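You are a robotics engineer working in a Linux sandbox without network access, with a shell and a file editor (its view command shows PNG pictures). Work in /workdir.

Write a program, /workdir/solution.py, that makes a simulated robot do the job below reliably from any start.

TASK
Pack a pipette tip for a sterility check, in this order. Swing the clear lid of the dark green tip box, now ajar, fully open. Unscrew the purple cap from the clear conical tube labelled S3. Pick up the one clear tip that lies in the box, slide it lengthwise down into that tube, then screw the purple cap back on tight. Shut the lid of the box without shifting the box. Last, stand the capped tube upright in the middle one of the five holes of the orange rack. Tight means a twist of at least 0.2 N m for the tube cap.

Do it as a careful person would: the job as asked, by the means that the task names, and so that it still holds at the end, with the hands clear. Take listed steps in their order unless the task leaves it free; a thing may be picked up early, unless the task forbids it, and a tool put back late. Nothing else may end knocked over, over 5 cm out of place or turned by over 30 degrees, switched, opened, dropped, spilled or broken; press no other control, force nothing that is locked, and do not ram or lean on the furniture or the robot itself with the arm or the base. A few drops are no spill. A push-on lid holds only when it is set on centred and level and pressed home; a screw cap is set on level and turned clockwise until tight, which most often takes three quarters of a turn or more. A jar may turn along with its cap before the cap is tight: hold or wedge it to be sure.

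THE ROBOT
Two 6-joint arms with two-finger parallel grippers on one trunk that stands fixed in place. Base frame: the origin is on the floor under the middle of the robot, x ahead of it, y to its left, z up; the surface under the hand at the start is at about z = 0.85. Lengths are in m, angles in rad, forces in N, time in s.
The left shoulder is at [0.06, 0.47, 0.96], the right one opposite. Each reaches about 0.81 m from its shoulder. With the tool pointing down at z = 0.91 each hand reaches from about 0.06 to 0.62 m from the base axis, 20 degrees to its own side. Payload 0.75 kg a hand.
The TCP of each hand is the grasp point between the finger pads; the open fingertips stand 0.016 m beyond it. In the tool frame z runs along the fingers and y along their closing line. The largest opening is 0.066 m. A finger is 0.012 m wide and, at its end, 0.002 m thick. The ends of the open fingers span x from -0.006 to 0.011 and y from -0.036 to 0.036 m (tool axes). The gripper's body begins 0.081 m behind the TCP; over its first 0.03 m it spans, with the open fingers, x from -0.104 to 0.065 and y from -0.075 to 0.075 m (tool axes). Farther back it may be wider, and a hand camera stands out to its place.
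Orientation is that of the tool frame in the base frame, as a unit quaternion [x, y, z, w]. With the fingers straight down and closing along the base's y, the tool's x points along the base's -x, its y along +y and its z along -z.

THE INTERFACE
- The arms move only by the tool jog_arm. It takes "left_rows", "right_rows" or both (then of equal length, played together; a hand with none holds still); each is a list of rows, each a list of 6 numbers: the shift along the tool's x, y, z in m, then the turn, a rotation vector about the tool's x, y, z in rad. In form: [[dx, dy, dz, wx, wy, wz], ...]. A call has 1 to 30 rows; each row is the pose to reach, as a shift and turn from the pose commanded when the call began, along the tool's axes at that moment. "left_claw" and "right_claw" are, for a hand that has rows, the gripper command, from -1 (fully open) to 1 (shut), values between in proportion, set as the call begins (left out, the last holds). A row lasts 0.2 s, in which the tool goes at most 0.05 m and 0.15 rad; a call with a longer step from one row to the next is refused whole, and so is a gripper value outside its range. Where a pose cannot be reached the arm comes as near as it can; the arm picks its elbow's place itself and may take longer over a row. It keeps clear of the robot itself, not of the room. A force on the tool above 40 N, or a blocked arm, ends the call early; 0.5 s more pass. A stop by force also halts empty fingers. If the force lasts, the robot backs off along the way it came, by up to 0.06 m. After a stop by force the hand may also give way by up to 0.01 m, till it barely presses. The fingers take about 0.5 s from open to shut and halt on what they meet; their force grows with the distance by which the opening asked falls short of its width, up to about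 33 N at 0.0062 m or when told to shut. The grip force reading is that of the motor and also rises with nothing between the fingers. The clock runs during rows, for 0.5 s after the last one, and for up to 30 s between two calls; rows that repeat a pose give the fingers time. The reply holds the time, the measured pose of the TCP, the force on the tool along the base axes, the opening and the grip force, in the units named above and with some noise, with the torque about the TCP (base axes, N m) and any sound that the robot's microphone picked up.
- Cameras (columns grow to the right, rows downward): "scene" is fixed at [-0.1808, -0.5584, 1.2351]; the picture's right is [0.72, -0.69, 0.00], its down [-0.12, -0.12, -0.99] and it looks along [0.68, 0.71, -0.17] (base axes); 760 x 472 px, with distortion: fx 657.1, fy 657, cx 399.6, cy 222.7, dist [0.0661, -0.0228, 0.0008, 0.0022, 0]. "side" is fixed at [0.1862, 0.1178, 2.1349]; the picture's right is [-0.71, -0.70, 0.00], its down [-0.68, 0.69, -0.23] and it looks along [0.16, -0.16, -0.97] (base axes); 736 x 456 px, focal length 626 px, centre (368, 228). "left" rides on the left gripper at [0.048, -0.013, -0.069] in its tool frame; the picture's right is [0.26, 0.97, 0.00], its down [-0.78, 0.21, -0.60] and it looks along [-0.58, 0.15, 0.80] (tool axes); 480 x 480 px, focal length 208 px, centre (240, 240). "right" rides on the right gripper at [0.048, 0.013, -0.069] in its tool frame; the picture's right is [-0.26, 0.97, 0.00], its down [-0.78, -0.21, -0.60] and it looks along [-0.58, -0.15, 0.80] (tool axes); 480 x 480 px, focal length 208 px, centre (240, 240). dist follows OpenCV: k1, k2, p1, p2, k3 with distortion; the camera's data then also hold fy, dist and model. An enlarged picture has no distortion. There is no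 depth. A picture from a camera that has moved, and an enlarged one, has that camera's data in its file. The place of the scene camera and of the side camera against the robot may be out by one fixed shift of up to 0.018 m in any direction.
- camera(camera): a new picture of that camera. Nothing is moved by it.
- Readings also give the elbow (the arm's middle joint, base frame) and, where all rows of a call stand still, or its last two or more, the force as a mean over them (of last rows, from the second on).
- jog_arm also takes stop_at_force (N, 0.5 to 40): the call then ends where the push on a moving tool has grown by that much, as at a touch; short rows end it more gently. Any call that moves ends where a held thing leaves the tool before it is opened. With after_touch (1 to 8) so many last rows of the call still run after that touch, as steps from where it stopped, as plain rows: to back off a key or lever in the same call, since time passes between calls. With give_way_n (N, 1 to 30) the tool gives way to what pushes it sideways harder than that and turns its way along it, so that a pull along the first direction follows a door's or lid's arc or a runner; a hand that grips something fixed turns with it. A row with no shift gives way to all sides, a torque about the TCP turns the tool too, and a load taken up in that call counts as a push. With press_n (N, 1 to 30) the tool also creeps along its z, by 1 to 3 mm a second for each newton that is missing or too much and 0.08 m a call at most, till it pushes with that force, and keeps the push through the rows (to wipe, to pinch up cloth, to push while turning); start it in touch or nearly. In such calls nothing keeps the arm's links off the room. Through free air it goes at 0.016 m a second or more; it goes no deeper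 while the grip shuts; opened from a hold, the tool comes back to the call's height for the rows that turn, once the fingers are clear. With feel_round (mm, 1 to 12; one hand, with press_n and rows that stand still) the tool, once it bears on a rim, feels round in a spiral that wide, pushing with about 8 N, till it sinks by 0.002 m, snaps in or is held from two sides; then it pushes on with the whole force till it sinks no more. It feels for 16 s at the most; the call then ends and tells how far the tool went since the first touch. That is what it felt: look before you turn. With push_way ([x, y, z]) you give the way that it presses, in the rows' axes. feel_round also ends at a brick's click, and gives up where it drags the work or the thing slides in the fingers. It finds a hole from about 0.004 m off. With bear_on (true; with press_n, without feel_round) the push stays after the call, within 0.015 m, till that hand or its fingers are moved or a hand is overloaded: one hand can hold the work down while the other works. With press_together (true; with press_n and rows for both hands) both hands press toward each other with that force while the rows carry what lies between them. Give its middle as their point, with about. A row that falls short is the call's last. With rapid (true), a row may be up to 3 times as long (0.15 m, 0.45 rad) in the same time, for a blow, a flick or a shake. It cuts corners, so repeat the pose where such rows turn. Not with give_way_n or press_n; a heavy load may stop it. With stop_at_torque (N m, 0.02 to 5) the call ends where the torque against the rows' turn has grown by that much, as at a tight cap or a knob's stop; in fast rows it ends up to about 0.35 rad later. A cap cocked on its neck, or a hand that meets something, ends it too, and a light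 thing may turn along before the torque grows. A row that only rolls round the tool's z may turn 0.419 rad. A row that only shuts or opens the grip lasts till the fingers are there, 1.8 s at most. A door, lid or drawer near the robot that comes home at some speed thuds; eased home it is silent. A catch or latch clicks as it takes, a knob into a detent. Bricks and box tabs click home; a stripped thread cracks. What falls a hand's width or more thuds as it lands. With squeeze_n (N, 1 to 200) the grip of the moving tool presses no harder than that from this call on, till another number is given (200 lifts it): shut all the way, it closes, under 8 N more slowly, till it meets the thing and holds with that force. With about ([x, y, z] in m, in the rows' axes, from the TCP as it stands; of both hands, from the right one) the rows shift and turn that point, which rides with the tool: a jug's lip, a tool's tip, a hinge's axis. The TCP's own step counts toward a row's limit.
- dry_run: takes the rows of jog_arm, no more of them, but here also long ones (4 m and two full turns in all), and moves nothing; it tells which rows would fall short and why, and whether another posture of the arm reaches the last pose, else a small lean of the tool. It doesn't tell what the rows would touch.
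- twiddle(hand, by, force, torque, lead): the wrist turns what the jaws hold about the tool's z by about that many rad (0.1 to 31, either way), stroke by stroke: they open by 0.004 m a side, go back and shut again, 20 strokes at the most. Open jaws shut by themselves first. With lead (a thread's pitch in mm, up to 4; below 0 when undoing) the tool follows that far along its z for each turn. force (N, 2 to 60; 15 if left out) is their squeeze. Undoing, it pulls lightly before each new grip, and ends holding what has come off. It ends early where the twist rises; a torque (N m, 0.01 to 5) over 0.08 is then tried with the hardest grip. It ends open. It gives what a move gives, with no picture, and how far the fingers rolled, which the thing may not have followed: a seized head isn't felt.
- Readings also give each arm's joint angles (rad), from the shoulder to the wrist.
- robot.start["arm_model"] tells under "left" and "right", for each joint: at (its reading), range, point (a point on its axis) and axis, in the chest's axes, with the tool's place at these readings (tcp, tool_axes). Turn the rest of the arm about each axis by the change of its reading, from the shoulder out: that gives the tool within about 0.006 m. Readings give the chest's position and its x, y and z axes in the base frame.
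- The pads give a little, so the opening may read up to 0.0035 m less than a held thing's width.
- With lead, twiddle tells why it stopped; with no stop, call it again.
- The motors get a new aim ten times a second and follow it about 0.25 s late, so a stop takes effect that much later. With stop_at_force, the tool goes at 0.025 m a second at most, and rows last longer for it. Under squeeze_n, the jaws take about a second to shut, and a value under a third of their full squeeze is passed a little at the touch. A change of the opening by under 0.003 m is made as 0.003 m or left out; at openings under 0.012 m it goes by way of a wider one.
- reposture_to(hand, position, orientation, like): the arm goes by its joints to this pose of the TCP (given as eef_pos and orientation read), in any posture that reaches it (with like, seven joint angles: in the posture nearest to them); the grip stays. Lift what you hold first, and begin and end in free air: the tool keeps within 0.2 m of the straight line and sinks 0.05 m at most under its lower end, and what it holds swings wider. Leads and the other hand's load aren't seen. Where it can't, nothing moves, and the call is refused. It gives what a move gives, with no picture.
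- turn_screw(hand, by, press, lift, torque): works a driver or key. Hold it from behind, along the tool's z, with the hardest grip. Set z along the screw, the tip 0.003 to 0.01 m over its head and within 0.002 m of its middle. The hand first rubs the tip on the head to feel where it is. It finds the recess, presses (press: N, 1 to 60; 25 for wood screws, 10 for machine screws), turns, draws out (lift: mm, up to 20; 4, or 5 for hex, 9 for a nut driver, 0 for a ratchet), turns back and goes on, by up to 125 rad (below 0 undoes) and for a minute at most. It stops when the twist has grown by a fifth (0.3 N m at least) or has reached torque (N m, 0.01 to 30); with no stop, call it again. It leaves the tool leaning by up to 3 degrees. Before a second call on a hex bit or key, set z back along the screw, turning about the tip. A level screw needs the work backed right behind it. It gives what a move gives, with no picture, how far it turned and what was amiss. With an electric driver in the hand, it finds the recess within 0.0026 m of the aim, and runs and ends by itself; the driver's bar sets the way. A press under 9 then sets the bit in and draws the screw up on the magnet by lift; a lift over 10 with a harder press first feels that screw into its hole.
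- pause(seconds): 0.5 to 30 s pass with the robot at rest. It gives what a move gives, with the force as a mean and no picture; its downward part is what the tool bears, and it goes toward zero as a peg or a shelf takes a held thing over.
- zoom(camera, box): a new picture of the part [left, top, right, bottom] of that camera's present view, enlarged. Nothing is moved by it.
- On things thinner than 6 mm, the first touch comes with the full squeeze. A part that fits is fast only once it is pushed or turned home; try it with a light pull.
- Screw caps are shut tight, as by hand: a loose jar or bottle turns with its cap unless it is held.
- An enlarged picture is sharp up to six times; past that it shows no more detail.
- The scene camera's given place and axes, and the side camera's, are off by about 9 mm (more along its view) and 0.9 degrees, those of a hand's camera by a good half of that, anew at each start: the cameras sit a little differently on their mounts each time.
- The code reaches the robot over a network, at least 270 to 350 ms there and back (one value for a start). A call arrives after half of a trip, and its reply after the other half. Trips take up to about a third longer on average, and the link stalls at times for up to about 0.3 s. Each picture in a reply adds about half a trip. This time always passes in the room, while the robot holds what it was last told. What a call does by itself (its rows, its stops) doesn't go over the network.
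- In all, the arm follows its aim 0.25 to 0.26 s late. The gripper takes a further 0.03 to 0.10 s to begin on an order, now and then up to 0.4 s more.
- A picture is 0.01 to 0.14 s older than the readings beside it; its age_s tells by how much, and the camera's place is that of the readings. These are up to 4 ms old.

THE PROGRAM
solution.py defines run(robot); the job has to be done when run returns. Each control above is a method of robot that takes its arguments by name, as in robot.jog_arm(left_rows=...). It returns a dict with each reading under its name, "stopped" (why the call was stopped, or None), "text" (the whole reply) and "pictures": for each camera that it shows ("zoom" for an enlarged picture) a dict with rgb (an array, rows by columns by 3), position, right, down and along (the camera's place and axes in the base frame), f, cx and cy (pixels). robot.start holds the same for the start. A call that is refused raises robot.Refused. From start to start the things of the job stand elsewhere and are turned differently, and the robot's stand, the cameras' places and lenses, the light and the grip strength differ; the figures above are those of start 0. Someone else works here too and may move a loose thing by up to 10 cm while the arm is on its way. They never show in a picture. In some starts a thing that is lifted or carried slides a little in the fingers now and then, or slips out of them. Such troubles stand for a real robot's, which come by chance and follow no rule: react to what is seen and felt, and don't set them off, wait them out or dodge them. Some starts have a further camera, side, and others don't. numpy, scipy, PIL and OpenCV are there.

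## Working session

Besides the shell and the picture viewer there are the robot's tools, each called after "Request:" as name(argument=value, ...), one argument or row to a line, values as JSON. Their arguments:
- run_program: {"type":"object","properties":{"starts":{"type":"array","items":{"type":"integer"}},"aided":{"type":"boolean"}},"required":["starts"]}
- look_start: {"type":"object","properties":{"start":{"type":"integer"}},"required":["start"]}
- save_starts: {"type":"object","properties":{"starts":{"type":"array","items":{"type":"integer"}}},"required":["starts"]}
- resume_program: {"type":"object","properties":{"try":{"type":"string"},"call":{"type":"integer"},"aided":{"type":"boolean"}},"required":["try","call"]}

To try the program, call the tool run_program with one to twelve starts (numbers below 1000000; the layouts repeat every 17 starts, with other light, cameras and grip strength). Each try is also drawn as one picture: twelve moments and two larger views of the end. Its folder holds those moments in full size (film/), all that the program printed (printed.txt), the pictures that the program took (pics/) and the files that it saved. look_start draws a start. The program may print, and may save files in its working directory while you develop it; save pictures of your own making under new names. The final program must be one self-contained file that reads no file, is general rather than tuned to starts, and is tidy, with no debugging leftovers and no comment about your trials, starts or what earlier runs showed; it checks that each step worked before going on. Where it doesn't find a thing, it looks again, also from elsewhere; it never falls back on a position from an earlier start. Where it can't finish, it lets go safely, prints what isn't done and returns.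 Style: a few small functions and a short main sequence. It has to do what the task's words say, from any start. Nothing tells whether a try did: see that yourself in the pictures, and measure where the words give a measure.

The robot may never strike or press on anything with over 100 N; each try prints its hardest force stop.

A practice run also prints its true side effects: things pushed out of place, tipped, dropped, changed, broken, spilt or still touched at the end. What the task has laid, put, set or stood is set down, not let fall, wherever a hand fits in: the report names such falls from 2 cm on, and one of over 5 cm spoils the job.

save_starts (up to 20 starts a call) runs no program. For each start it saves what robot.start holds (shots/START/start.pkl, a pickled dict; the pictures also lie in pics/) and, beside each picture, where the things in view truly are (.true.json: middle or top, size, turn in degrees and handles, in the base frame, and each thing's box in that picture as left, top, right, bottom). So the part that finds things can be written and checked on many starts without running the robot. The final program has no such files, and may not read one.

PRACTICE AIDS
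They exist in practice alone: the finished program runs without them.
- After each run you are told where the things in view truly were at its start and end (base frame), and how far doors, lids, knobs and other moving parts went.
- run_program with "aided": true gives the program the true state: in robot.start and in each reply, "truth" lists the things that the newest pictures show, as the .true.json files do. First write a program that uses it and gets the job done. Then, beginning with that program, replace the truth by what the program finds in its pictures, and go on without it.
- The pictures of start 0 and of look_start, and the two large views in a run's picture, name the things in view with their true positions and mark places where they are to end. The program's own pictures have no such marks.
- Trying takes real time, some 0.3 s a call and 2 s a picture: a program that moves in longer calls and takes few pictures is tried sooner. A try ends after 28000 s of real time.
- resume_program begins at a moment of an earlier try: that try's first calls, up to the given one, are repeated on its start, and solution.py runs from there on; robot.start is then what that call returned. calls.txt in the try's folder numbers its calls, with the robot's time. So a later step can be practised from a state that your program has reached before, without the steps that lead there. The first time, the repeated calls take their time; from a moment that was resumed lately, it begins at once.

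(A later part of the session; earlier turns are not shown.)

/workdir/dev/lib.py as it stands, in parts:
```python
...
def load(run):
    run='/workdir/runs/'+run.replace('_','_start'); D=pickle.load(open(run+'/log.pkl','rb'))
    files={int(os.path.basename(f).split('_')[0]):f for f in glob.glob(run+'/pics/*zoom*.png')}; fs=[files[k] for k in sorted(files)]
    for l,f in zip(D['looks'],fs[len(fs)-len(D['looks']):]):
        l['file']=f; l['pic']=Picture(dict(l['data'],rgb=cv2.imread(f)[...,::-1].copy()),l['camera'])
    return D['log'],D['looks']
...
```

```bash
cd /workdir; cat src/4_cal.py src/5_find.py
```

```text
# ---------------------------------------------------------------- calibration

def viewpoint(arm, target, swerve=0, pitch=10, roll=0, distance=0.18):
    """A pose that aims the fingers at the target from the arm's side, leaning as much as the reach asks."""
    heading = bearing(target - arm.shoulder) + radians(swerve)
    for lean in range(pitch, 80, 3):
        goal = hand_pose(target, heading, radians(lean), radians(roll)) @ pose((0, 0, -distance))
        if arm.reaches(goal):
            return goal
    raise Trouble(f"the {arm.side} hand can't get a view of {np.round(target, 2)}")


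def fit_errors(arm, views, box, box_known):
    """The arm's errors and the box's frame that explain these views, and each view's misfit in mm."""
    def box_at(v):
        return moved(box, v[15:18]) @ pose(turn=UP * v[18])

    def misfit(v):
        gaps = [inverse(box_at(v)) @ arm.true_camera(joints, given, v[:15]) @ seen for joints, given, seen in views]
        return np.r_[np.ravel([np.r_[gap[:3, 3] * 1000, turn_of(gap) * 150] for gap in gaps]), 0.5 * v / sizes]

    sizes = np.r_[arm.ERROR_SIZES, [1e-4 if box_known else 1.0] * 4]
    fit = optimize.least_squares(misfit, np.r_[arm.errors, np.zeros(4)], loss="soft_l1", x_scale=0.01)
    return fit.x[:15], box_at(fit.x), abs(fit.fun[:-19]).reshape(-1, 6).max(1)


def calibrate(arm, box, box_known):
    """Finds the arm's errors from views of the tray, and gives the box's frame."""
    views = []
    for view in [(0, 10, 0), (0, 10, 90), (-40, 35, 60), (-25, 58, 20, 0.25), (40, 35, -60), (0, 10, -90)] * 2:
        arm.swing(viewpoint(arm, box[:3, 3], *view))
        picture = arm.look(box[:3, 3], 0.10 if len(views) < 2 else 0.08)
        seen = fit_tray(picture, box[:3, 3])
        if seen is None:
            continue
        views.append((arm.joints, camera_pose(picture.data), inverse(picture.camera) @ seen))
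        arm.errors, box, misfits = fit_errors(arm, views, box, box_known)
        if len(views) >= 6 and np.median(misfits) < 1.5:
            return box
    raise Trouble(f"the {arm.side} arm's views of the tip box don't agree")


# ---------------------------------------------------------------- finding things

class Job:
    """The two arms, and where the things were last seen."""

    def __init__(self, robot):
        self.left, self.right = Arm(robot, "left"), Arm(robot, "right")
        self.left.other, self.right.other = self.right, self.left
        self.box = self.rack = self.cap = self.seat_in_hand = None

    @property
    def bench(self):
        return self.box[2, 3] - TRAY_HEIGHT

    @property
    def seat(self):
        """Where the middle of the cap belongs on the tube that the left hand holds."""
        return apply(self.left.pose, self.seat_in_hand)


def rest(arm):
    """Takes the hand out of the way, to its own side."""
    arm.swing(hand_pose(arm.shoulder * (1, 0.85, 1) + (0.2, 0, 0.2), -np.sign(arm.shoulder[1]) * 0.3))


def search(arm, spot, name):
    """The first thing that spot finds in a picture, from here or from other places over the bench."""
    side = np.sign(arm.shoulder[1])
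    for place in [None, (0.36, 0.12 * side, 1.17), (0.25, 0.08 * side, 1.17), (0.42, 0.25 * side, 1.17), (0.24, 0.22 * side, 1.2)]:
        if place is not None:
            arm.swing(hand_pose(place, bearing(place - arm.shoulder), radians(20)))
        found = spot(arm.look())
        if found is not None:
            return found
    raise Trouble(f"{name} isn't to be seen")


def level(frame):
    return pose(frame[:3, 3], UP * bearing(frame[:, 0]))


def find_box(arm):
    def spot(picture):
        for outline in picture.patches(GREEN)[:4]:
            guess = picture.on_level(outline.mean(0), 0.9) + (0.035, 0, 0.04)
            if 0.15 < guess[0] < 0.7 and abs(guess[1]) < 0.42:
                box = fit_tray(arm.look(guess, 0.13), guess)
                if box is not None:
                    return level(box)
        return None

    return search(arm, spot, "the tip box")


def find_cap(arm, height, guess=None):
    """The middle of the cap, which is at about this height; it is looked for at the guess first."""
    def spot(picture):
        for outline in picture.patches(PURPLE)[:3]:
            cap = fit_cap(arm.look(picture.on_level(outline.mean(0), height), 0.04), height)
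            if cap is not None:
                return cap
        return None

    cap = None if guess is None else fit_cap(arm.look(guess, 0.04), height)
    return search(arm, spot, "the purple cap") if cap is None else cap


def find_rack(arm, height):
    def spot(picture):
        for outline in picture.patches(ORANGE)[:2]:
            rack = fit_rack(arm.look(picture.on_level(outline.mean(0), height), 0.13), height)
            if rack is not None:
                return rack
        return None

    return search(arm, spot, "the orange rack")


def look_at_lid(job):
    """Measures the box anew, and gives the angle of its lid."""
    arm = job.right
    for swerve, pitch in [(35, 25), (15, 10), (45, 35)] * 2:
        target = apply(job.box, (0.035, 0, 0.025))
        arm.swing(viewpoint(arm, target, swerve, pitch))
        picture = arm.look(target, 0.115)
        box = fit_tray(picture, job.box[:3, 3])
        if box is not None:
            job.box = level(box)
            return lid_angle(picture.within(box))
        if swerve == 45:
            job.box = find_box(arm)
    raise Trouble("the tip box can't be made out")


def survey(job):
    rest(job.left)
    job.box = calibrate(job.right, find_box(job.right), False)
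    rest(job.right)
    calibrate(job.left, job.box, True)
    job.cap = find_cap(job.left, job.bench + CAP_LEVEL)
    rest(job.left)
```

```bash
cd /workdir; cat src/6_job.py src/6_zcap.py src/7_rack.py; cat dev/wrap.py; cat dev/x4.py
```

```text
# ---------------------------------------------------------------- the lid

def open_lid_way(job, angle):
    """The rim of the lid rides up on the flank of the fingers; then they push the inside of its top."""
    tube = apply(inverse(job.box), job.cap)
    pitch = radians(50 if tube[0] < 0 and abs(tube[1]) < 0.065 else 60)
    hand = hand_pose((0, 0, 0), 0, pitch)
    lift = [moved(hand, on_lid(a, 0.097, 0)) @ pose((0.0075, 0, -0.004))
            for a in np.linspace(min(angle, radians(75)), radians(80), 9)]
    push = [moved(hand, on_lid(a, 0.065, 0.031)) @ pose((0.003, 0, -FINGER_END)) for a in np.radians([103, 109, 115])]
    entry = lift[0] @ pose((0.007, 0, 0))
    return [job.box @ step for step in (entry @ pose((0, 0, -0.035)), entry, *lift, *push, push[-1] @ pose((0.004, 0, -0.07)))]


def shut_lid_way(job, angle):
    """The fingertips reach behind the lid from the side, sweep it over and press it down."""
    angles = np.linspace(angle, 0, 16)
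    lead = np.interp(np.degrees(angles), (0, 20, 60, 90, 115), (0.002, 0.007, 0.016, 0.021, 0.033))
    sweep = on_lid(angles, 0.085, LID_HEIGHT + lead, np.interp(angles, (0, 0.7), (-0.035, -0.05)))
    entry = on_lid(angle, 0.085, LID_HEIGHT + lead[0] + 0.022, -0.05)
    for heading, pitch in np.radians([(65, 60), (62, 65), (60, 70), (55, 72)]):
        way = [job.box @ hand_pose(point, heading, pitch) @ pose((-0.003, 0, -FINGER_END))
               for point in (entry + UP * 0.06, entry, *sweep, sweep[-1] + UP * 0.04)]
        if all(job.right.reaches(step) for step in way):
            break
    return way


def push_lid(arm, way, opening):
    arm.grip(opening)
    arm.swing(moved(way[0], UP * 0.015))
    arm.go(way[0])
    arm.go(way[1], 0.002, 0.01)
    arm.follow([step for start, end in zip(way[1:-2], way[2:-1]) for step in between(start, end, 0.006)])
    arm.go(way[-2], 0.002)
    arm.go(way[-1], 0.01)
    arm.grip(0.066)


def open_lid(job):
    angle = look_at_lid(job)
    print("lid", np.degrees(angle))
    push_lid(job.right, open_lid_way(job, angle), 0.034)
    print("lid", np.degrees(look_at_lid(job)))
    rest(job.right)


def shut_lid(job):
    print("lid", np.degrees(look_at_lid(job)))
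    push_lid(job.right, shut_lid_way(job, LID_OPEN), 0)
    print("lid", np.degrees(look_at_lid(job)))
    rest(job.right)


# ---------------------------------------------------------------- the tube and its cap

def over_cap(arm, cap, lean, heading=None):
    """The pose in which the fingertips hold the cap."""
    heading = bearing(cap - arm.shoulder) if heading is None else heading
    return hand_pose(cap, heading, lean) @ pose((-0.003 * (lean > 0), 0, -0.011 + 0.004 * np.sin(lean)))


def least_lean(arm, places):
    """The least lean at which the hand reaches the cap at all these places."""
    for lean in np.radians(np.arange(0, 60, 3)):
        if all(arm.reaches(over_cap(arm, place, lean)) for place in places):
            return lean
    raise Trouble(f"the tube is out of the {arm.side} arm's reach")


def reach_for_cap(job, arm, grasp_at):
    """Brings the open fingers round the cap, in the pose that grasp_at gives for its place."""
    for _ in range(4):
        guess = job.cap
        arm.swing(moved(grasp_at(guess), UP * 0.06))
        job.cap = find_cap(arm, guess[2], guess)
        if np.linalg.norm(job.cap - guess) < 0.02:
            arm.grip(0.05)
            arm.go(moved(grasp_at(job.cap), UP * 0.022), 0.002)
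            return arm.go(grasp_at(job.cap), 0.0012, 0.008)
    raise Trouble("the cap doesn't stay in its place")


def hold(arm, width, name, force=200):
    arm.grip(0, force)
    check_hold(arm, width, name)


def check_hold(arm, width, name):
    if not -0.0055 < arm.opening - width < 0.003:
        raise Trouble(f"the {arm.side} hand hasn't got {name}")


def let_go(arm, opening, back):
    """Opens the fingers and draws them back by this shift."""
    arm.grip(opening)
    arm.go(moved(arm.pose, back), 0.01)
    arm.grip(0.066)


def work_place(job):
    """The place before the box that is nearest to the tube, and where both hands can work on it."""
    near = apply(inverse(job.box), job.cap)
    x = near[0] if -0.155 < near[0] < -0.09 else -0.13
    for y in np.arange(max(near[1], 0.04), -0.1, -0.005):
        place = apply(job.box, (x, y, near[2]))
        if job.right.reaches(hand_pose(place + UP * 0.05, 0)):
            return place
    raise Trouble("there is no place for the tube that both hands reach")


def bring_tube_near(job):
    arm, place = job.left, work_place(job)
    print("place", place, job.cap)
    if np.linalg.norm(place - job.cap) < 0.004:
        return
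    lean = least_lean(arm, [job.cap + UP * 0.06, place + UP * 0.06])
    reach_for_cap(job, arm, lambda cap: over_cap(arm, cap, lean))
    hold(arm, 2 * CAP_RADIUS, "the tube")
    place[2] = job.cap[2]
    goal = over_cap(arm, place, lean) @ inverse(over_cap(arm, job.cap, lean)) @ arm.pose
    corner = moved(goal, (0, arm.pose[1, 3] - goal[1, 3], 0.012))
    arm.follow(between(arm.pose, moved(arm.pose, UP * 0.012), 0.004))
    arm.follow(between(arm.pose, corner, 0.01) + between(corner, moved(goal, UP * 0.012), 0.01))
    arm.go(moved(goal, UP * 0.006), 0.002, 0.004)
    arm.go(moved(goal, -UP * 0.001), 0.003, 0.002)
    check_hold(arm, 2 * CAP_RADIUS, "the tube")
    let_go(arm, 0.05, UP * 0.06)
    job.cap = find_cap(arm, place[2], place)


def hold_tube(job):
    """The left hand takes the standing tube from the side."""
    arm = job.left

    def grasp_at(cap):
        return hand_pose(cap - UP * 0.035, bearing(cap - arm.shoulder), radians(87)) @ pose((0, 0, -0.005))

    arm.swing(moved(grasp_at(job.cap) @ pose((0, 0, -0.07)), UP * 0.02))
    job.cap = find_cap(arm, job.cap[2], job.cap)
    arm.grip(0.055)
    arm.go(grasp_at(job.cap) @ pose((0, 0, -0.035)), 0.002)
    arm.go(grasp_at(job.cap), 0.0012, 0.008)
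    hold(arm, 2 * TUBE_RADIUS, "the tube")


def on_cap(job, heading):
    """Gives the pose of the upright right hand on a cap, at this heading in degrees from its arm's."""
    return lambda cap: over_cap(job.right, cap, 0, bearing(cap - job.right.shoulder) + radians(heading))


def roll(arm, angle, rise=0.0):
    """The poses that turn the upright hand counter-clockwise and raise it."""
    return between(arm.pose, moved(arm.pose, UP * rise) @ pose(turn=-UP * angle), angle=0.13)


def unscrew_cap(job):
    arm = job.right
    reach_for_cap(job, arm, on_cap(job, -160))
    job.mouth = job.cap + UP * 0.003
    for stroke in range(3):
        if stroke:
            arm.grip(0.046)
            arm.go(on_cap(job, -160)(job.cap + UP * 0.002 * stroke), 0.0015)
        hold(arm, 2 * CAP_RADIUS, "the cap")
        for part in range(4):
            arm.follow(roll(arm, radians(40), 0.0004))
    held = job.left.pose[2, 3]
    arm.grip(0, 8)
    arm.go(moved(arm.pose, UP * 0.006), 0.003, 0.002)
    arm.go(moved(arm.pose, UP * 0.025), 0.006, 0.005)
    job.left.read(arm.robot.pause(seconds=0.5))
    print('left rose', job.left.pose[2, 3] - held)
    check_hold(arm, 2 * CAP_RADIUS, "the cap")


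def park_cap(job):
    arm = job.right
    near = apply(inverse(job.box), job.mouth)
    job.cap = apply(job.box, (-0.135, near[1] - 0.14, CAP_HEIGHT / 2 - TRAY_HEIGHT))
    goal = over_cap(arm, job.cap, 0, bearing(job.box[:, 0]))
    arm.go(moved(goal, UP * 0.135), 0.01)
    arm.go(moved(goal, UP * 0.015))
    arm.go(goal, 0.002, 0.004)
    check_hold(arm, 2 * CAP_RADIUS, "the cap")
    let_go(arm, 0.05, UP * 0.06)
    print('parked',find_cap(arm, job.cap[2], job.cap)-job.cap)
    arm.go(moved(goal, UP * 0.16), 0.01)


def over_tip(arm, tip):
    """The pose in which the fingertips stand on both sides of the tip's wide end, just clear of the ground."""
    point = apply(tip, (0.009, 0, 0))
    for lean in np.radians(np.arange(0, 40, 2)):
        hand = hand_pose(point, bearing(point - arm.shoulder), lean)
        hand = hand @ pose(turn=UP * bearing(tip[:3, 0] @ hand[:3, :3]))
        depth = TIP_RADIUS - 0.0008 - abs(hand[2, :2]) @ (0.005, 0.009)
        grasp = hand @ pose((-0.003, 0, depth - FINGER_END))
        if arm.reaches(grasp):
            return grasp
    raise Trouble("the tip is out of reach")


def pick_tip(job):
    arm = job.right
    tip = job.box @ pose((-0.02, 0, TIP_RADIUS), -UP * np.pi / 2)
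    arm.swing(over_tip(arm, tip) @ pose((0, 0, -0.08)))
    guess = apply(tip, (TIP_LENGTH / 2, 0, 0))
    tip = fit_tip(arm.look(guess, 0.08), guess)
    print('tip', apply(inverse(job.box), tip[:3, 3]), DEBUG[-1])
    grasp = over_tip(arm, tip)
    arm.grip(0.018)
    arm.go(grasp @ pose((0, 0, -0.015)), 0.0015)
    arm.go(grasp, 0.001, 0.005)
    hold(arm, 2 * TIP_RADIUS, "the tip", 12)
    held = inverse(arm.pose) @ tip
    job.held = pose(held[:3, 3] * (1, 0, 1), (0, np.arctan2(-held[2, 0], held[0, 0]), 0))
    arm.go(arm.pose @ pose((0, 0, -0.04)), 0.01, 0.008)
    check_hold(arm, 2 * TIP_RADIUS, "the tip")
    arm.look()


def insert_tip(job):
    arm = job.right

    def with_point_at(height):
        end = job.mouth + UP * (height + TIP_LENGTH)
        return hand_pose(end, bearing(end - arm.shoulder), np.pi / 2) @ inverse(job.held)

    arm.swing(with_point_at(0.025), apply(job.held, (TIP_LENGTH, 0, 0)))
    arm.go(with_point_at(0.008), 0.0015)
    check_hold(arm, 2 * TIP_RADIUS, "the tip")
    arm.look()
    job.left.look(job.mouth + UP * 0.04, 0.06)
    arm.go(with_point_at(0.026 - TIP_LENGTH), 0.002, 0.008)
    job.left.look(job.mouth, 0.06)
    arm.grip(0.02)
    job.left.look()
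    arm.go(moved(arm.pose @ pose((0, 0, -0.05)), UP * 0.02), 0.01)
    arm.grip(0.066)
    arm.look()
    job.left.look()


def place_cap(job):
    arm = job.right
    grasp_at = lambda cap: over_cap(arm, cap, 0, bearing(job.box[:, 0]))
    reach_for_cap(job, arm, grasp_at)
    hold(arm, 2 * CAP_RADIUS, "the cap")
    held = inverse(grasp_at(job.cap)) @ arm.pose
    held[1, 3] = 0
    print('held', held[:3, 3])
    arm.go(moved(arm.pose, UP * 0.135), 0.01)
    check_hold(arm, 2 * CAP_RADIUS, "the cap")
    arm.go(on_cap(job, 0)(job.mouth + UP * 0.025) @ held)
    arm.go(on_cap(job, 0)(job.mouth + UP * 0.012) @ held, 0.001)
    job.left.look(job.mouth, 0.04)
    arm.look()
    arm.follow(between(arm.pose, on_cap(job, 0)(job.mouth - UP * 0.002) @ held, 0.003))
    job.left.look(job.mouth, 0.04)
def stand_tube_in_rack(job):
    arm, height = job.left, job.bench + RACK_HEIGHT
    arm.swing(viewpoint(arm, apply(job.box, (0.03, 0.22, -0.035)), 0, 10, 0, 0.2))
    job.rack = find_rack(arm, height)
    print('rack', apply(inverse(job.box), job.rack[:3, 3]))
    above = job.rack[:3, 3] + UP * (CAP_LEVEL + 0.012)
    lean = least_lean(arm, [job.cap + UP * 0.06, above])
    reach_for_cap(job, arm, lambda cap: over_cap(arm, cap, lean))
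    hold(arm, 2 * CAP_RADIUS, "the tube")
    held = inverse(over_cap(arm, job.cap, lean)) @ arm.pose
    held[1, 3] = 0
    arm.look(job.cap - UP * 0.05, 0.07)
    arm.follow(between(arm.pose, moved(arm.pose, UP * 0.012), 0.004))
    corner = np.array([job.cap[0], above[1], job.cap[2] + 0.012])
    arm.follow(between(arm.pose, over_cap(arm, corner, lean) @ held, 0.01))
    corner[2] = above[2]
    arm.follow(between(arm.pose, over_cap(arm, corner, lean) @ held, 0.01))
    arm.look()
    arm.go(over_cap(arm, above, lean) @ held, 0.002, 0.01)
    check_hold(arm, 2 * CAP_RADIUS, "the tube")
    rack = fit_rack(arm.look(job.rack[:3, 3], 0.12), height)
    print('rack again', None if rack is None else rack[:3, 3] - job.rack[:3, 3], DEBUG[-1], 'cap', fit_cap(arm.look(above, 0.04), above[2]) - above)
    arm.go(over_cap(arm, above - UP * 0.008, lean) @ held, 0.001, 0.004)
    arm.look(job.rack[:3, 3], 0.04)
    goal = over_cap(arm, above - UP * 0.024, lean) @ held
    arm.follow(between(arm.pose, goal, 0.002))
    print('in by', goal[:3, 3] - arm.pose[:3, 3])
    arm.go(over_cap(arm, above - UP * (0.013 + RACK_HEIGHT - RACK_FLOOR), lean) @ held, 0.003, 0.005)
    let_go(arm, 0.05, UP * 0.06)
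    print('stands', find_cap(arm, job.bench + CAP_LEVEL, above - UP * 0.063) - job.rack[:3, 3])
    rest(arm)
# ================= development hooks
import pickle, glob, time, traceback
np.set_printoptions(precision=4, suppress=True, linewidth=170)
MAIN=('tip box','tip box lid','sample tube','tube cap','fresh pipette tip','tube rack')
class Spy:
    def __init__(s, robot):
        s.r=robot; s.start=robot.start; s.Refused=robot.Refused; s.n=0; s.log=[]; s.looks=[]; s.last=robot.start; s.truth={}; s.take(robot.start)
    def take(s,r):
        for t in r.get('truth',[]): s.truth[t['name']]=t
    def __getattr__(s,name):
        def f(**k):
            try: r=getattr(s.r,name)(**k)
            except s.Refused as e: print('REFUSED',name,e); raise
            s.n+=1; s.take(r)
            if 'left_eef_pos' in r: s.last=r
            s.log.append((s.n,name,k,dict({a:b for a,b in r.items() if a not in('pictures','truth')},truth={t['name']:t for t in r.get('truth',[]) if t['name'] in MAIN})))
            ex=[x for x in r['text'].split('\n') if x and not x.startswith(('left','right','chest','clock'))]
            if ex and name!='zoom': print('  #%d'%s.n,'; '.join(ex)[:200])
            return r
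        return f
_look=Arm.look
def look(self,*a,**k):
    p=_look(self,*a,**k); S=self.robot
    S.looks.append(dict(n=S.n,side=self.side,data={a:b for a,b in p.data.items() if a!='rgb'},camera=p.camera,tool=self.pose,joints=self.joints,errors=self.errors,opening=self.opening,truth=dict(S.truth),tag=[f.name for f in traceback.extract_stack()[-5:-1]],job={k:v for k,v in vars(JOB).items() if not isinstance(v,Arm)}))
    return p
Arm.look=look
_follow=Arm.follow
def follow(self,poses,**k):
    q0=self.joints; s0=self.trim; r=_follow(self,poses,**k); g=self.solve(poses[-1],self.joints)
    self.robot.log.append((self.robot.n,'follow',{},dict(side=self.side,q0=q0,sag=s0,goal=g,q=self.joints,rows=len(poses),miss=(self.pose[:3,3]-poses[-1][:3,3])*1000,prev=self.solve(poses[-2],g) if len(poses)>1 else q0)))
    return r
Arm.follow=follow
_fit=fit_errors
def fit_errors(arm,views,box,known):
    e,b,m=_fit(arm,views,box,known)
    if len(views)>=6: print('  cal',arm.side,np.degrees(e[:6]).round(1),(e[6:12]*1000).round(1),np.degrees(e[12:]).round(1),'box',b[:3,3],'%.1f'%np.degrees(bearing(b[:,0])),'misfit',m.round(1))
    return e,b,m
def T(name,key='centre'): return JOB.left.robot.truth.get(name,{}).get(key)
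def key_of(r): return (round(r['clock'],1),tuple(r['left_eef_pos']),tuple(r['right_eef_pos']))
def checkpoint(name):
    S=JOB.left.robot; r=S.pause(seconds=0.5); JOB.left.read(r); JOB.right.read(r)
    st={k:({a:b for a,b in vars(v).items() if a not in('robot','other')} if isinstance(v,Arm) else v) for k,v in vars(JOB).items()}
    pickle.dump(dict(key=key_of(r),name=name,state=st,n=S.n),open('ck_%s.pkl'%name,'wb'))
    print('== %s: call %d t=%.0f'%(name,S.n,r['clock']),'lid',T('tip box lid','now'),'box',T('tip box'),T('tip box','yaw'),'tube',T('sample tube'),T('sample tube','tilt'),'cap',T('tube cap'),'tip',T('fresh pipette tip'))
def drive(robot,steps):
    global JOB
    S=Spy(robot); first=0
    if robot.start['clock']>0:
        def gap(c): k=key_of(robot.start); return abs(c['key'][0]-k[0])*0.001+np.abs(np.subtract(c['key'][1:],k[1:])).max()
        c=min((pickle.load(open(f,'rb')) for f in sorted(glob.glob('/workdir/runs/*/ck_*.pkl'))[::-1]),key=gap); print('resume',c['name'],gap(c))
        JOB=Job.__new__(Job); S.n=c['n']
        for k,v in c['state'].items():
            if k in('left','right'): a=Arm.__new__(Arm); vars(a).update(v); a.robot=S; v=a
            setattr(JOB,k,v)
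        JOB.left.other,JOB.right.other=JOB.right,JOB.left
        first=[f.__name__ for f in steps].index(c['name'])+1
    else: JOB=Job(S)
    try:
        for f in steps[first:]:
            f(JOB); checkpoint(f.__name__)
    except Exception: traceback.print_exc(file=__import__('sys').stdout)
    finally: pickle.dump(dict(log=S.log,looks=S.looks),open('log.pkl','wb'))
def tighten(job):
    a=job.right
    for k in range(4):
        a.follow(roll(a,radians(-5))); print('tw',a.twist)
    a.follow(roll(a,radians(2)))
    for k in range(5):
        a.follow(roll(a,radians(5))); print('back',a.twist)
    a.follow(between(a.pose,a.pose@pose(turn=UP*1.5),angle=0.1),stop_at_torque=0.15); print('stop',a.twist)
    for k in range(12):
        a.follow(roll(a,radians(-6))); print('tw',a.twist)
        if a.twist>0.38: break
    let_go(a,0.048,UP*0.06); job.cap=find_cap(a,job.cap[2]+0.105,job.mouth); rest(a)
    l=job.left; l.follow(between(l.pose,moved(l.pose,-UP*0.005),0.002)); let_go(l,0.055,l.pose[:3,2]*-0.06); rest(l)
def old_tighten(job): pass
old_tighten.__name__='tighten'; tighten.__name__='tighten2'
def run(robot): drive(robot,[survey,open_lid,bring_tube_near,hold_tube,unscrew_cap,park_cap,pick_tip,insert_tip,place_cap,old_tighten,tighten,shut_lid,stand_tube_in_rack])
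```

```bash
cd /workdir; cat dev/tr.py dev/lk.py dev/lib.py dev/t9.py; cat runs/013_start2/printed.txt | head -80; cat start0/pics/000_side.true.json 2>/dev/null | head -5; ls shots/0 shots/0/pics; nproc
```

```text
exec(open('/workdir/dev/lib.py').read())
run,lo,hi=sys.argv[1],int(sys.argv[2]),int(sys.argv[3]); L,looks=load(run); names=sys.argv[4].split(',') if len(sys.argv)>4 else []
N=dict(lid='tip box lid',box='tip box',tube='sample tube',cap='tube cap',tip='fresh pipette tip',rack='tube rack')
for n,name,k,r in L:
    if not lo<=n<=hi: continue
    if name=='follow': print('     miss',r['miss'].round(1)); continue
    if 'clock' not in r: print(n,name); continue
    side='left' if 'left_rows' in k or k.get('hand')=='left' else 'right'
    out='%d %s %s t=%.0f rows=%d'%(n,name[:6],side[0],r['clock'],len(k.get(side+'_rows',[])))+' p=%s op=%.4f F=%s Tz=%.2f q6=%.2f'%(np.round(r[side+'_eef_pos'],4),r[side+'_opening'],np.round(r[side+'_ft_force']).astype(int),r[side+'_torque'][2],r[side+'_joint angles'][6])
    for a in names:
        t=r['truth'].get(N[a])
        if t: out+=' %s%s'%(a,t['now'] if a=='lid' else '%s y%s t%s'%(t['centre'],t.get('yaw'),t.get('tilt')))
    print(out)
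    if name=='twiddle' or r['stopped'] or 'press_n' in k or 'sound' in r['text']: print('      ',{a:b for a,b in k.items() if 'rows' not in a},[x for x in r['text'].split('\n') if not x.startswith(('left_','right_','chest','clock'))], [a for a in r if not a.startswith(('left_','right_','chest','clock'))])
exec(open('/workdir/dev/lib.py').read())
ims=[]
for spec in sys.argv[2:]:
    run,lo,hi=spec.split(':'); L,looks=load(run); ims+=[bgr(l) for l in looks if int(lo)<=l['n']<=int(hi)]
c=int(sys.argv[1])
while len(ims)%c: ims.append(ims[0]*0)
im=np.vstack([np.hstack(ims[i:i+c]) for i in range(0,len(ims),c)]); s=min(1,1600/im.shape[1]); cv2.imwrite('v/a.png',cv2.resize(im,None,fx=s,fy=s,interpolation=cv2.INTER_AREA))
import glob,json,sys,pickle,time,os
for _f in sorted(glob.glob('/workdir/src/[0-9]*.py')): exec(compile(open(_f).read(),_f,'exec'))
np.set_printoptions(precision=4, suppress=True, linewidth=170)
sys.path.append('/workdir'); from mont import mont
class Fake:
    def __init__(s,start): s.start=start
def shot(n):
    d=pickle.load(open(f'/workdir/shots/{n}/start.pkl','rb')); th={}
    for f in glob.glob(f'/workdir/shots/{n}/pics/*.true.json'):
        for t in json.load(open(f))['things']: th[t['name']]=t
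    return d,th
def draw(im,pic,P,col=(0,0,255),closed=False,s=1):
    cv2.polylines(im,[((pic.project(np.asarray(P))*s-0.5)*16).astype(np.int32)],closed,col,1,cv2.LINE_AA,4)
def load(run):
    run='/workdir/runs/'+run.replace('_','_start'); D=pickle.load(open(run+'/log.pkl','rb'))
    files={int(os.path.basename(f).split('_')[0]):f for f in glob.glob(run+'/pics/*zoom*.png')}; fs=[files[k] for k in sorted(files)]
    for l,f in zip(D['looks'],fs[len(fs)-len(D['looks']):]):
        l['file']=f; l['pic']=Picture(dict(l['data'],rgb=cv2.imread(f)[...,::-1].copy()),l['camera'])
    return D['log'],D['looks']
def bgr(l,s=1): 
    im=l['pic'].rgb[...,::-1].copy(); im=cv2.resize(im,None,fx=s,fy=s,interpolation=cv2.INTER_CUBIC); cv2.putText(im,'%d %s'%(l['n'],l['tag'][-1]),(4,14),0,0.5,(0,0,255),1); return im
def hand_cloud(op,d=0.0015):
    P=[]
    for s in np.arange(0,0.097,d):
        hx=min(0.006+0.35*s,0.028) if s<0.078 else 0.022; cx=0.003*max(0,1-s/0.06); t=min(0.002+0.43*s,0.027); i=0.07*s
        xs=np.arange(-hx,hx+1e-4,d)+cx; ys=np.arange(i,t+1e-4,d)
        for sg in(-1,1):
            for y in(i,t): P+=[(x,sg*(op/2+y),0.016-s) for x in xs]
            for x in(xs[0],cx+hx): P+=[(x,sg*(op/2+y),0.016-s) for y in ys]
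    def box(lo,hi): 
        g=np.stack(np.meshgrid(*[np.linspace(a,b,int((b-a)/0.004)+2) for a,b in zip(lo,hi)]),-1).reshape(-1,3); return list(g[((g==lo)|(g==hi)).any(1)])
    P+=box((-0.022,-0.075,-0.1),(0.022,0.075,-0.08))+box((-0.04,-0.075,-0.106),(0.04,0.075,-0.098))+box((0.04,-0.027,-0.102),(0.066,0.027,-0.078))+box((-0.125,-0.025,-0.146),(-0.04,0.025,-0.1))+box((-0.04,-0.025,-0.22),(0.02,0.025,-0.1))
    return np.array(P)
def sdbox(P,lo,hi):
    q=np.maximum(np.array(lo)-P,P-np.array(hi)); return np.linalg.norm(np.maximum(q,0),axis=-1)+np.minimum(q.max(-1),0)
def in_lid(P,a):
    r=P-HINGE; return np.c_[-r[:,0]*np.cos(a)+r[:,2]*np.sin(a),r[:,1],r[:,0]*np.sin(a)+r[:,2]*np.cos(a)]
def restore(run,name):
    c=pickle.load(open('/workdir/runs/%s/ck_%s.pkl'%(run.replace('_','_start'),name),'rb')); J=Job.__new__(Job)
    for k,v in c['state'].items():
        if k in('left','right'): a=Arm.__new__(Arm); vars(a).update(v); v=a
        setattr(J,k,v)
    return J
exec(open('/workdir/dev/lib.py').read())
# quasi-static check of the lid ways
def shell(P,a):
    q=in_lid(P,a); outer=sdbox(q,(0,-0.0645,0),(0.098,0.0645,0.032)); inner=sdbox(q,(0.0015,-0.063,-0.01),(0.0965,0.063,0.0305))
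    return np.minimum(np.maximum(outer,-inner),sdbox(q,(0.0965,-0.012,-0.013),(0.0995,0.012,0.002)))
d,th=shot(14); job=Job(Fake(d)); 
for bx in((0.42,-0.15),(0.52,-0.05)):
  job.box=pose((*bx,0.94))
  for ty in(0.1,0.0):
    job.cap=np.array([bx[0]-0.12,bx[1]+ty,0.96])
    way=open_lid_way(job,radians(30)); C=hand_cloud(0.034); a=radians(30); out=[]
    print('reach',max(np.linalg.norm(apply(g,(0,0,-0.2))-job.right.shoulder) for g in way))
    for s,e in zip(way,way[1:]):
        for g in between(s,e,0.002):
            P=apply(inverse(job.box)@g,C); P=P[P[:,0]>-0.07]
            while shell(P,a).min()<0.0003 and a<2.2: a+=0.005
        out.append('%.0f/%.0f'%(np.degrees(a),sdbox(P,(-0.046,-0.064,-0.09),(0.046,0.064,0.009)).min()*1000))
    print(out)
  way=shut_lid_way(job,LID_OPEN); C=hand_cloud(0); a=LID_OPEN; out=[]
  print('reach',max(np.linalg.norm(apply(g,(0,0,-0.2))-job.right.shoulder) for g in way))
  for s,e in zip(way,way[1:]):
    for g in between(s,e,0.002):
        P=apply(inverse(job.box)@g,C)
        while shell(P,a).min()<0.0003 and a>-0.2: a-=0.005
    out.append('%.0f/%.0f'%(np.degrees(a),shell(P,a).min()*1000))
  print(out)
resume tighten 0.0010999999999999665
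  #239 right joints allow a turn about the tool's z of: [2.269, -3.84]
tw 0.31
  #240 right joints allow a turn about the tool's z of: [2.094, -3.84]
tw 0.4
  #241 right joints allow a turn about the tool's z of: [2.094, -4.014]
tw 0.28
  #242 right joints allow a turn about the tool's z of: [1.92, -4.014]
tw 0.27
  #243 right joints allow a turn about the tool's z of: [1.92, -4.014]
  #244 right joints allow a turn about the tool's z of: [2.094, -3.84]
back -0.44
  #245 right joints allow a turn about the tool's z of: [2.094, -3.84]
back -0.37
  #246 right joints allow a turn about the tool's z of: [2.269, -3.84]
back -0.3
  #247 right joints allow a turn about the tool's z of: [2.269, -3.665]
back -0.18
  #248 right joints allow a turn about the tool's z of: [2.443, -3.665]
back -0.16
  #249 right joints allow a turn about the tool's z of: [2.269, -3.84]; stopped in row 3 (right hand): the torque grew by the amount asked; the commanded pose is now the measured one
stop -0.23
  #250 right joints allow a turn about the tool's z of: [2.094, -3.84]
tw 0.3
  #251 right joints allow a turn about the tool's z of: [2.094, -4.014]
tw 0.31
  #252 right joints allow a turn about the tool's z of: [1.92, -4.014]
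tw 0.41
  #253 right joints allow a turn about the tool's z of: [1.92, -4.014]
  #254 right joints allow a turn about the tool's z of: [1.92, -4.014]
  #255 right joints allow a turn about the tool's z of: [1.92, -4.014]
  #259 right joints allow a turn about the tool's z of: [2.967, -2.967]
  #260 left joints allow a turn about the tool's z of: [2.967, -2.967]
  #261 left joints allow a turn about the tool's z of: [2.967, -2.967]
  #262 left joints allow a turn about the tool's z of: [2.967, -2.967]
  #263 left joints allow a turn about the tool's z of: [2.967, -2.967]
  #266 left joints allow a turn about the tool's z of: [2.967, -2.967]
== tighten2: call 267 t=505 lid 115.0 box [0.421, -0.15, 0.895] -90.0 tube [0.288, -0.03, 0.906] 0 cap [0.288, -0.03, 0.961] tip [0.291, -0.032, 0.9]
  #269 right joints allow a turn about the tool's z of: [3.84, -2.094]
lid 114.5
  #271 right joints allow a turn about the tool's z of: [3.84, -2.094]
  #274 right joints allow a turn about the tool's z of: [4.363, -1.571]
  #275 right joints allow a turn about the tool's z of: [4.363, -1.571]
  #276 right joints allow a turn about the tool's z of: [4.363, -1.571]
  #277 right joints allow a turn about the tool's z of: [4.712, -1.396]
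  #278 right joints allow a turn about the tool's z of: [4.712, -1.396]
  #279 right joints allow a turn about the tool's z of: [5.061, -1.047]; heard: click
  #280 right joints allow a turn about the tool's z of: [5.061, -1.047]
  #281 right joints allow a turn about the tool's z of: [5.061, -1.047]
  #282 right joints allow a turn about the tool's z of: [5.061, -1.047]
  #283 right joints allow a turn about the tool's z of: [5.061, -1.047]
  #284 right joints allow a turn about the tool's z of: [5.061, -1.047]
  #285 right joints allow a turn about the tool's z of: [4.712, -1.222]
  #286 right joints allow a turn about the tool's z of: [4.712, -1.222]
  #287 right joints allow a turn about the tool's z of: [4.712, -1.222]
  #290 right joints allow a turn about the tool's z of: [3.84, -2.094]
lid 2.5
  #293 right joints allow a turn about the tool's z of: [2.967, -2.967]
== shut_lid: call 294 t=557 lid -0.0 box [0.416, -0.146, 0.895] -90.0 tube [0.288, -0.03, 0.906] 0 cap [0.288, -0.03, 0.961] tip [0.291, -0.032, 0.9]
  #296 left joints allow a turn about the tool's z of: [2.967, -2.967]
rack [ 0.0462  0.2547 -0.0364]
  #301 left joints allow a turn about the tool's z of: [2.967, -2.967]
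  #303 left joints allow a turn about the tool's z of: [2.967, -2.967]
  #304 left joints allow a turn about the tool's z of: [2.967, -2.967]
  #305 left joints allow a turn about the tool's z of: [2.967, -2.967]
  #306 left joints allow a turn about the tool's z of: [2.967, -2.967]
  #307 left joints allow a turn about the tool's z of: [2.967, -2.967]
  #308 left joints allow a turn about the tool's z of: [2.967, -2.967]
  #310 left joints allow a turn about the tool's z of: [2.967, -2.967]
  #311 left joints allow a turn about the tool's z of: [2.967, -2.967]
  #312 left joints allow a turn about the tool's z of: [2.967, -2.967]
  #314 left joints allow a turn about the tool's z of: [2.967, -2.967]
rack again [-0.0001  0.0004  0.0005] (0.02783781662583351, np.float64(0.6692307692307692), np.float64(0.09811731879667915)) cap [-0.0005 -0.0001  0.0024]
  #317 left joints allow a turn about the tool's z of: [2.967, -2.967]
  #318 left joints allow a turn about the tool's z of: [2.967, -2.967]
  #319 left joints allow a turn about the tool's z of: [2.967, -2.967]
  #320 left joints allow a turn about the tool's z of: [2.967, -2.967]
  #321 left joints allow a turn about the tool's z of: [2.967, -2.967]
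  #323 left joints allow a turn about the tool's z of: [2.967, -2.967]
in by [ 0.0004 -0.0003  0.0001]
shots/0:
pics
start.pkl

shots/0/pics:
000_left.json
000_left.png
000_left.true.json
000_right.json
000_right.png
000_right.true.json
000_scene.json
000_scene.png
000_scene.true.json
000_side.json
000_side.png
000_side.true.json
2
```

View /workdir/runs/013_start2/film.png

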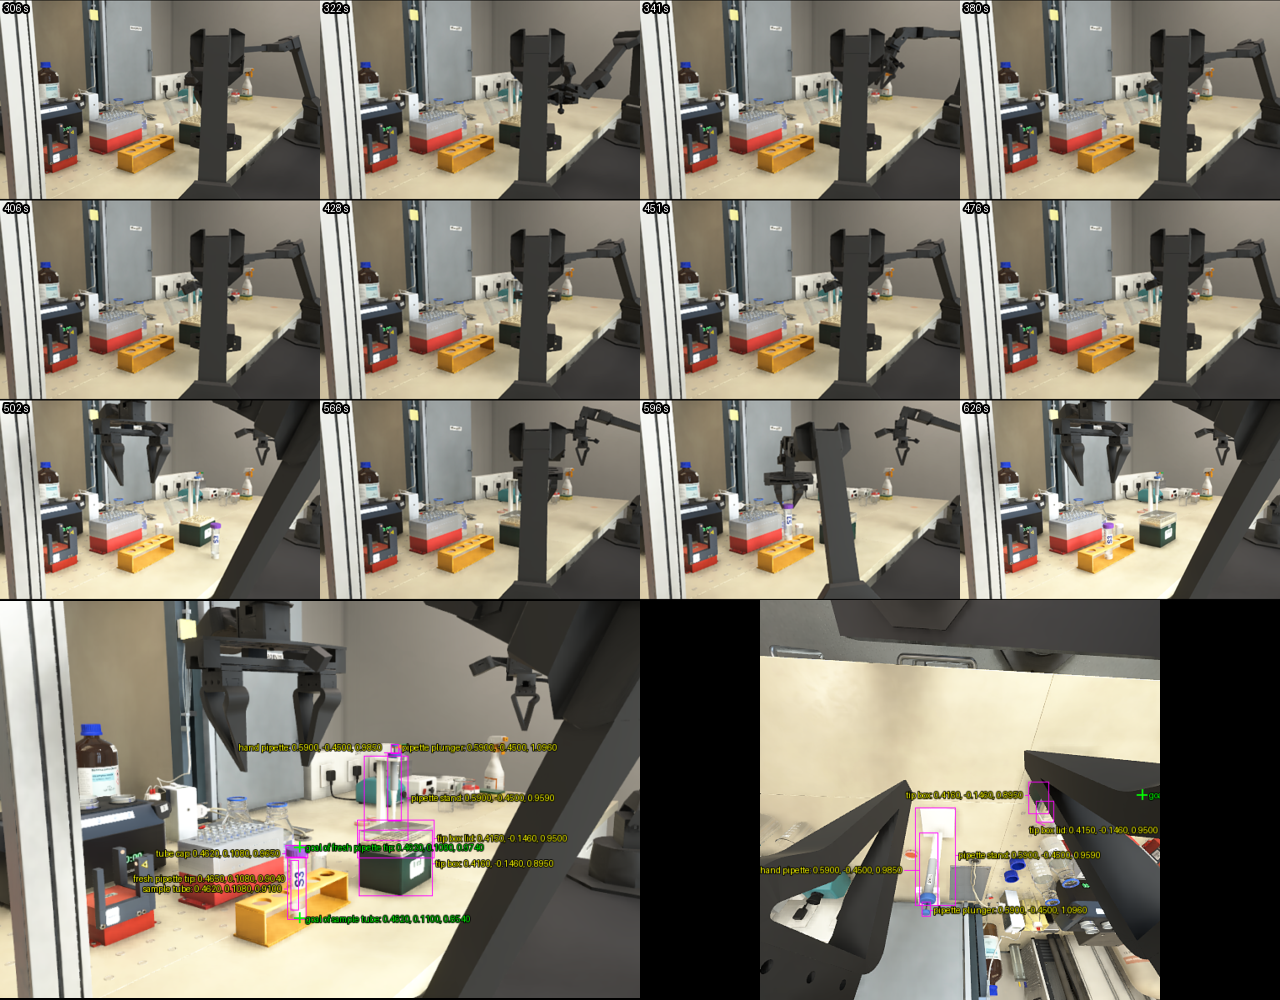

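```bash
cd /workdir; python3 dev/tr.py 013_2 268 294 lid,box | cut -c1-230; tail -25 runs/013_start2/printed.txt | cut -c1-300; python3 - <<'E'
import json
d=json.load(open('/workdir/shots/2/pics/000_side.true.json'))
for t in d['things']: print({k:v for k,v in t.items() if k not in('box',)})
E
```

```text
268 repost r t=506 rows=0 p=[ 0.4335 -0.2244  1.1289] op=0.0660 F=[-13  -6  -8] Tz=0.06 q6=-0.81 lid115.0 box[0.421, -0.15, 0.895] y-90.0 t0
269 jog_ar r t=508 rows=1 p=[ 0.4351 -0.2237  1.1288] op=0.0660 F=[5 2 2] Tz=0.00 q6=-0.81 lid115.0 box[0.421, -0.15, 0.895] y-90.0 t0
270 zoom
271 jog_ar r t=511 rows=6 p=[ 0.435  -0.2238  1.1289] op=0.0000 F=[1 1 0] Tz=0.00 q6=-0.81 lid115.0 box[0.421, -0.15, 0.895] y-90.0 t0
272 repost r t=513 rows=0 p=[ 0.5798 -0.2134  1.0653] op=0.0000 F=[0 0 6] Tz=0.30 q6=-1.40 lid115.0 box[0.421, -0.15, 0.895] y-90.0 t0
273 repost r t=514 rows=0 p=[ 0.5821 -0.2126  1.0548] op=0.0000 F=[-10  -1   1] Tz=-0.10 q6=-1.40 lid115.0 box[0.421, -0.15, 0.895] y-90.0 t0
274 jog_ar r t=515 rows=1 p=[ 0.5821 -0.213   1.0524] op=0.0000 F=[-7  0 -6] Tz=-0.34 q6=-1.40 lid115.0 box[0.421, -0.15, 0.895] y-90.0 t0
275 jog_ar r t=516 rows=4 p=[ 0.5825 -0.2146  1.0374] op=0.0000 F=[-1  0 -3] Tz=-0.33 q6=-1.45 lid115.0 box[0.421, -0.15, 0.895] y-90.0 t0
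     miss [ 0.3 -1.8 -4.9]
276 jog_ar r t=518 rows=4 p=[ 0.5825 -0.2125  1.0422] op=0.0000 F=[ 0  1 -3] Tz=-0.22 q6=-1.45 lid115.0 box[0.421, -0.15, 0.895] y-90.0 t0
     miss [ 0.4  0.3 -0.1]
277 jog_ar r t=521 rows=9 p=[ 0.5838 -0.2123  0.9822] op=0.0000 F=[-2  0 -3] Tz=-0.17 q6=-1.65 lid115.0 box[0.421, -0.15, 0.895] y-90.0 t0
     miss [ 0.7  0.6 -0.4]
278 jog_ar r t=528 rows=30 p=[ 0.4467 -0.2124  1.0361] op=0.0000 F=[15  2 -1] Tz=0.35 q6=-1.65 lid51.8 box[0.416, -0.146, 0.895] y-90.0 t0
279 jog_ar r t=533 rows=22 p=[ 0.3856 -0.1958  0.9808] op=0.0000 F=[0 1 0] Tz=-0.09 q6=-2.02 lid-0.0 box[0.416, -0.146, 0.895] y-90.0 t0
     miss [0.7 0.6 4. ]
280 jog_ar r t=535 rows=4 p=[ 0.3849 -0.1942  0.9809] op=0.0000 F=[2 1 0] Tz=0.02 q6=-2.02 lid-0.0 box[0.416, -0.146, 0.895] y-90.0 t0
     miss [0.  2.2 4.1]
281 jog_ar r t=536 rows=4 p=[ 0.3854 -0.1958  0.9807] op=0.0000 F=[2 2 3] Tz=0.07 q6=-2.03 lid-0.0 box[0.416, -0.146, 0.895] y-90.0 t0
     miss [0.5 0.6 3.8]
282 jog_ar r t=538 rows=4 p=[ 0.3853 -0.1971  0.9807] op=0.0000 F=[3 0 3] Tz=0.19 q6=-2.01 lid-0.0 box[0.416, -0.146, 0.895] y-90.0 t0
     miss [ 0.5 -0.7  3.9]
283 jog_ar r t=540 rows=4 p=[ 0.3852 -0.1964  0.9807] op=0.0000 F=[-2  2  6] Tz=-0.31 q6=-2.03 lid-0.0 box[0.416, -0.146, 0.895] y-90.0 t0
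     miss [ 0.3 -0.   3.9]
284 jog_ar r t=541 rows=4 p=[ 0.3859 -0.1962  0.981 ] op=0.0000 F=[6 0 8] Tz=0.31 q6=-2.02 lid-0.0 box[0.416, -0.146, 0.895] y-90.0 t0
     miss [1.  0.2 4.2]
285 jog_ar r t=543 rows=6 p=[ 0.3841 -0.1979  1.0055] op=0.0000 F=[4 0 0] Tz=0.09 q6=-1.75 lid-0.0 box[0.416, -0.146, 0.895] y-90.0 t0
     miss [  0.3  -1.8 -10.9]
286 jog_ar r t=545 rows=4 p=[ 0.383  -0.1961  1.0122] op=0.0000 F=[8 1 0] Tz=0.32 q6=-1.75 lid-0.0 box[0.416, -0.146, 0.895] y-90.0 t0
     miss [-0.8  0.1 -4.3]
287 jog_ar r t=547 rows=6 p=[ 0.3829 -0.1961  1.0121] op=0.0658 F=[6 3 0] Tz=-0.10 q6=-1.76 lid-0.0 box[0.416, -0.146, 0.895] y-90.0 t0
288 repost r t=549 rows=0 p=[ 0.3707 -0.2021  1.0727] op=0.0658 F=[ 4  1 -7] Tz=0.18 q6=-1.75 lid-0.0 box[0.416, -0.146, 0.895] y-90.0 t0
289 repost r t=551 rows=0 p=[ 0.434  -0.2234  1.1288] op=0.0658 F=[-13  -6 -10] Tz=-0.03 q6=-0.81 lid-0.0 box[0.416, -0.146, 0.895] y-90.0 t0
290 jog_ar r t=552 rows=1 p=[ 0.4339 -0.2237  1.1298] op=0.0658 F=[3 2 4] Tz=0.06 q6=-0.81 lid-0.0 box[0.416, -0.146, 0.895] y-90.0 t0
291 zoom
292 repost r t=554 rows=0 p=[ 0.2576 -0.3953  1.1617] op=0.0658 F=[9 2 8] Tz=0.00 q6=0.07 lid-0.0 box[0.416, -0.146, 0.895] y-90.0 t0
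293 jog_ar r t=556 rows=1 p=[ 0.257  -0.3952  1.1611] op=0.0658 F=[1 1 0] Tz=-0.04 q6=0.07 lid-0.0 box[0.416, -0.146, 0.895] y-90.0 t0
294 pause r t=557 rows=0 p=[ 0.257  -0.3952  1.1612] op=0.0658 F=[1 1 1] Tz=-0.03 q6=0.07 lid-0.0 box[0.416, -0.146, 0.895] y-90.0 t0
  #303 left joints allow a turn about the tool's z of: [2.967, -2.967]
  #304 left joints allow a turn about the tool's z of: [2.967, -2.967]
  #305 left joints allow a turn about the tool's z of: [2.967, -2.967]
  #306 left joints allow a turn about the tool's z of: [2.967, -2.967]
  #307 left joints allow a turn about the tool's z of: [2.967, -2.967]
  #308 left joints allow a turn about the tool's z of: [2.967, -2.967]
  #310 left joints allow a turn about the tool's z of: [2.967, -2.967]
  #311 left joints allow a turn about the tool's z of: [2.967, -2.967]
  #312 left joints allow a turn about the tool's z of: [2.967, -2.967]
  #314 left joints allow a turn about the tool's z of: [2.967, -2.967]
rack again [-0.0001  0.0004  0.0005] (0.02783781662583351, np.float64(0.6692307692307692), np.float64(0.09811731879667915)) cap [-0.0005 -0.0001  0.0024]
  #317 left joints allow a turn about the tool's z of: [2.967, -2.967]
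  #318 left joints allow a turn about the tool's z of: [2.967, -2.967]
  #319 left joints allow a turn about the tool's z of: [2.967, -2.967]
  #320 left joints allow a turn about the tool's z of: [2.967, -2.967]
  #321 left joints allow a turn about the tool's z of: [2.967, -2.967]
  #323 left joints allow a turn about the tool's z of: [2.967, -2.967]
in by [ 0.0004 -0.0003  0.0001]
  #324 left joints allow a turn about the tool's z of: [2.967, -2.967]
  #325 left joints allow a turn about the tool's z of: [2.967, -2.967]
  #326 left joints allow a turn about the tool's z of: [2.967, -2.967]
  #327 left joints allow a turn about the tool's z of: [2.967, -2.967]
stands [-0.0007 -0.0017  0.0585]
  #331 left joints allow a turn about the tool's z of: [2.967, -2.967]
== stand_tube_in_rack: call 332 t=626 lid -0.0 box [0.416, -0.146, 0.895] -90.0 tube [0.462, 0.108, 0.91] 0 cap [0.462, 0.108, 0.965] tip [0.465, 0.108, 0.904]
{'name': 'tip box lid', 'centre': [0.437, -0.15, 0.972], 'handles': [[0.381, -0.15, 0.972]], 'moves': 'turns', 'axis': [0.0, 1.0, 0.0], 'pivot': [0.47, -0.15, 0.927], 'now': 29.8, 'shut_open': [0.0, 115.0]}
{'name': 'sample tube', 'centre': [0.46, -0.037, 0.906], 'size': [0.029, 0.028, 0.113], 'yaw': 147.0, 'tilt': 0, 'foot_top_z': [0.85, 0.963]}
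{'name': 'fresh pipette tip', 'centre': [0.399, -0.194, 0.943], 'size': [0.01, 0.01, 0.088], 'yaw': 8.0, 'tilt': 93, 'foot_top_z': [0.935, 0.951]}
{'name': 'tube rack hole 3', 'top': [0.463, 0.11, 0.854], 'size': [0.032, 0.032], 'yaw': -90.0}
{'name': 'tip box', 'centre': [0.42, -0.15, 0.895], 'size': [0.128, 0.092, 0.09], 'yaw': -90.0, 'tilt': 0, 'foot_top_z': [0.85, 0.94]}
{'name': 'tube cap', 'centre': [0.46, -0.037, 0.96], 'size': [0.035, 0.035, 0.012], 'yaw': 147.0, 'tilt': 0, 'foot_top_z': [0.954, 0.966]}
{'name': 'sample pot cap', 'centre': [0.569, -0.096, 0.901], 'size': [0.034, 0.034, 0.012], 'yaw': -90.0, 'tilt': 0, 'foot_top_z': [0.895, 0.907]}
{'name': 'pipette plunger', 'centre': [0.59, -0.45, 1.096], 'handles': [[0.59, -0.45, 1.099]], 'moves': 'slides', 'axis': [0.0, 0.0, -1.0], 'now': -0.0, 'shut_open': [0.0, 0.014]}
{'name': 'dispensing stand', 'centre': [0.41, 0.725, 0.98], 'size': [0.17, 0.14, 0.26], 'yaw': -90.0, 'tilt': 0, 'foot_top_z': [0.85, 1.11]}
{'name': 'sample pot', 'centre': [0.569, -0.096, 0.877], 'size': [0.032, 0.032, 0.054], 'yaw': -90.0, 'tilt': 0, 'foot_top_z': [0.85, 0.904]}
{'name': 'hand pipette', 'centre': [0.59, -0.45, 0.985], 'size': [0.034, 0.034, 0.183], 'yaw': -90.0, 'tilt': 180, 'foot_top_z': [0.894, 1.077]}
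{'name': 'glass vial', 'centre': [0.62, -0.011, 0.943], 'size': [0.009, 0.009, 0.06], 'yaw': -77.0, 'tilt': 0, 'foot_top_z': [0.914, 0.973]}
{'name': 'glass vial', 'centre': [0.62, 0.005, 0.943], 'size': [0.009, 0.009, 0.06], 'yaw': -64.0, 'tilt': 0, 'foot_top_z': [0.914, 0.973]}
{'name': 'glass vial', 'centre': [0.62, 0.021, 0.943], 'size': [0.009, 0.009, 0.06], 'yaw': -101.0, 'tilt': 0, 'foot_top_z': [0.914, 0.973]}
{'name': 'tube rack', 'centre': [0.463, 0.11, 0.877], 'size': [0.22, 0.072, 0.055], 'yaw': -90.0, 'tilt': 0, 'foot_top_z': [0.85, 0.905]}
```

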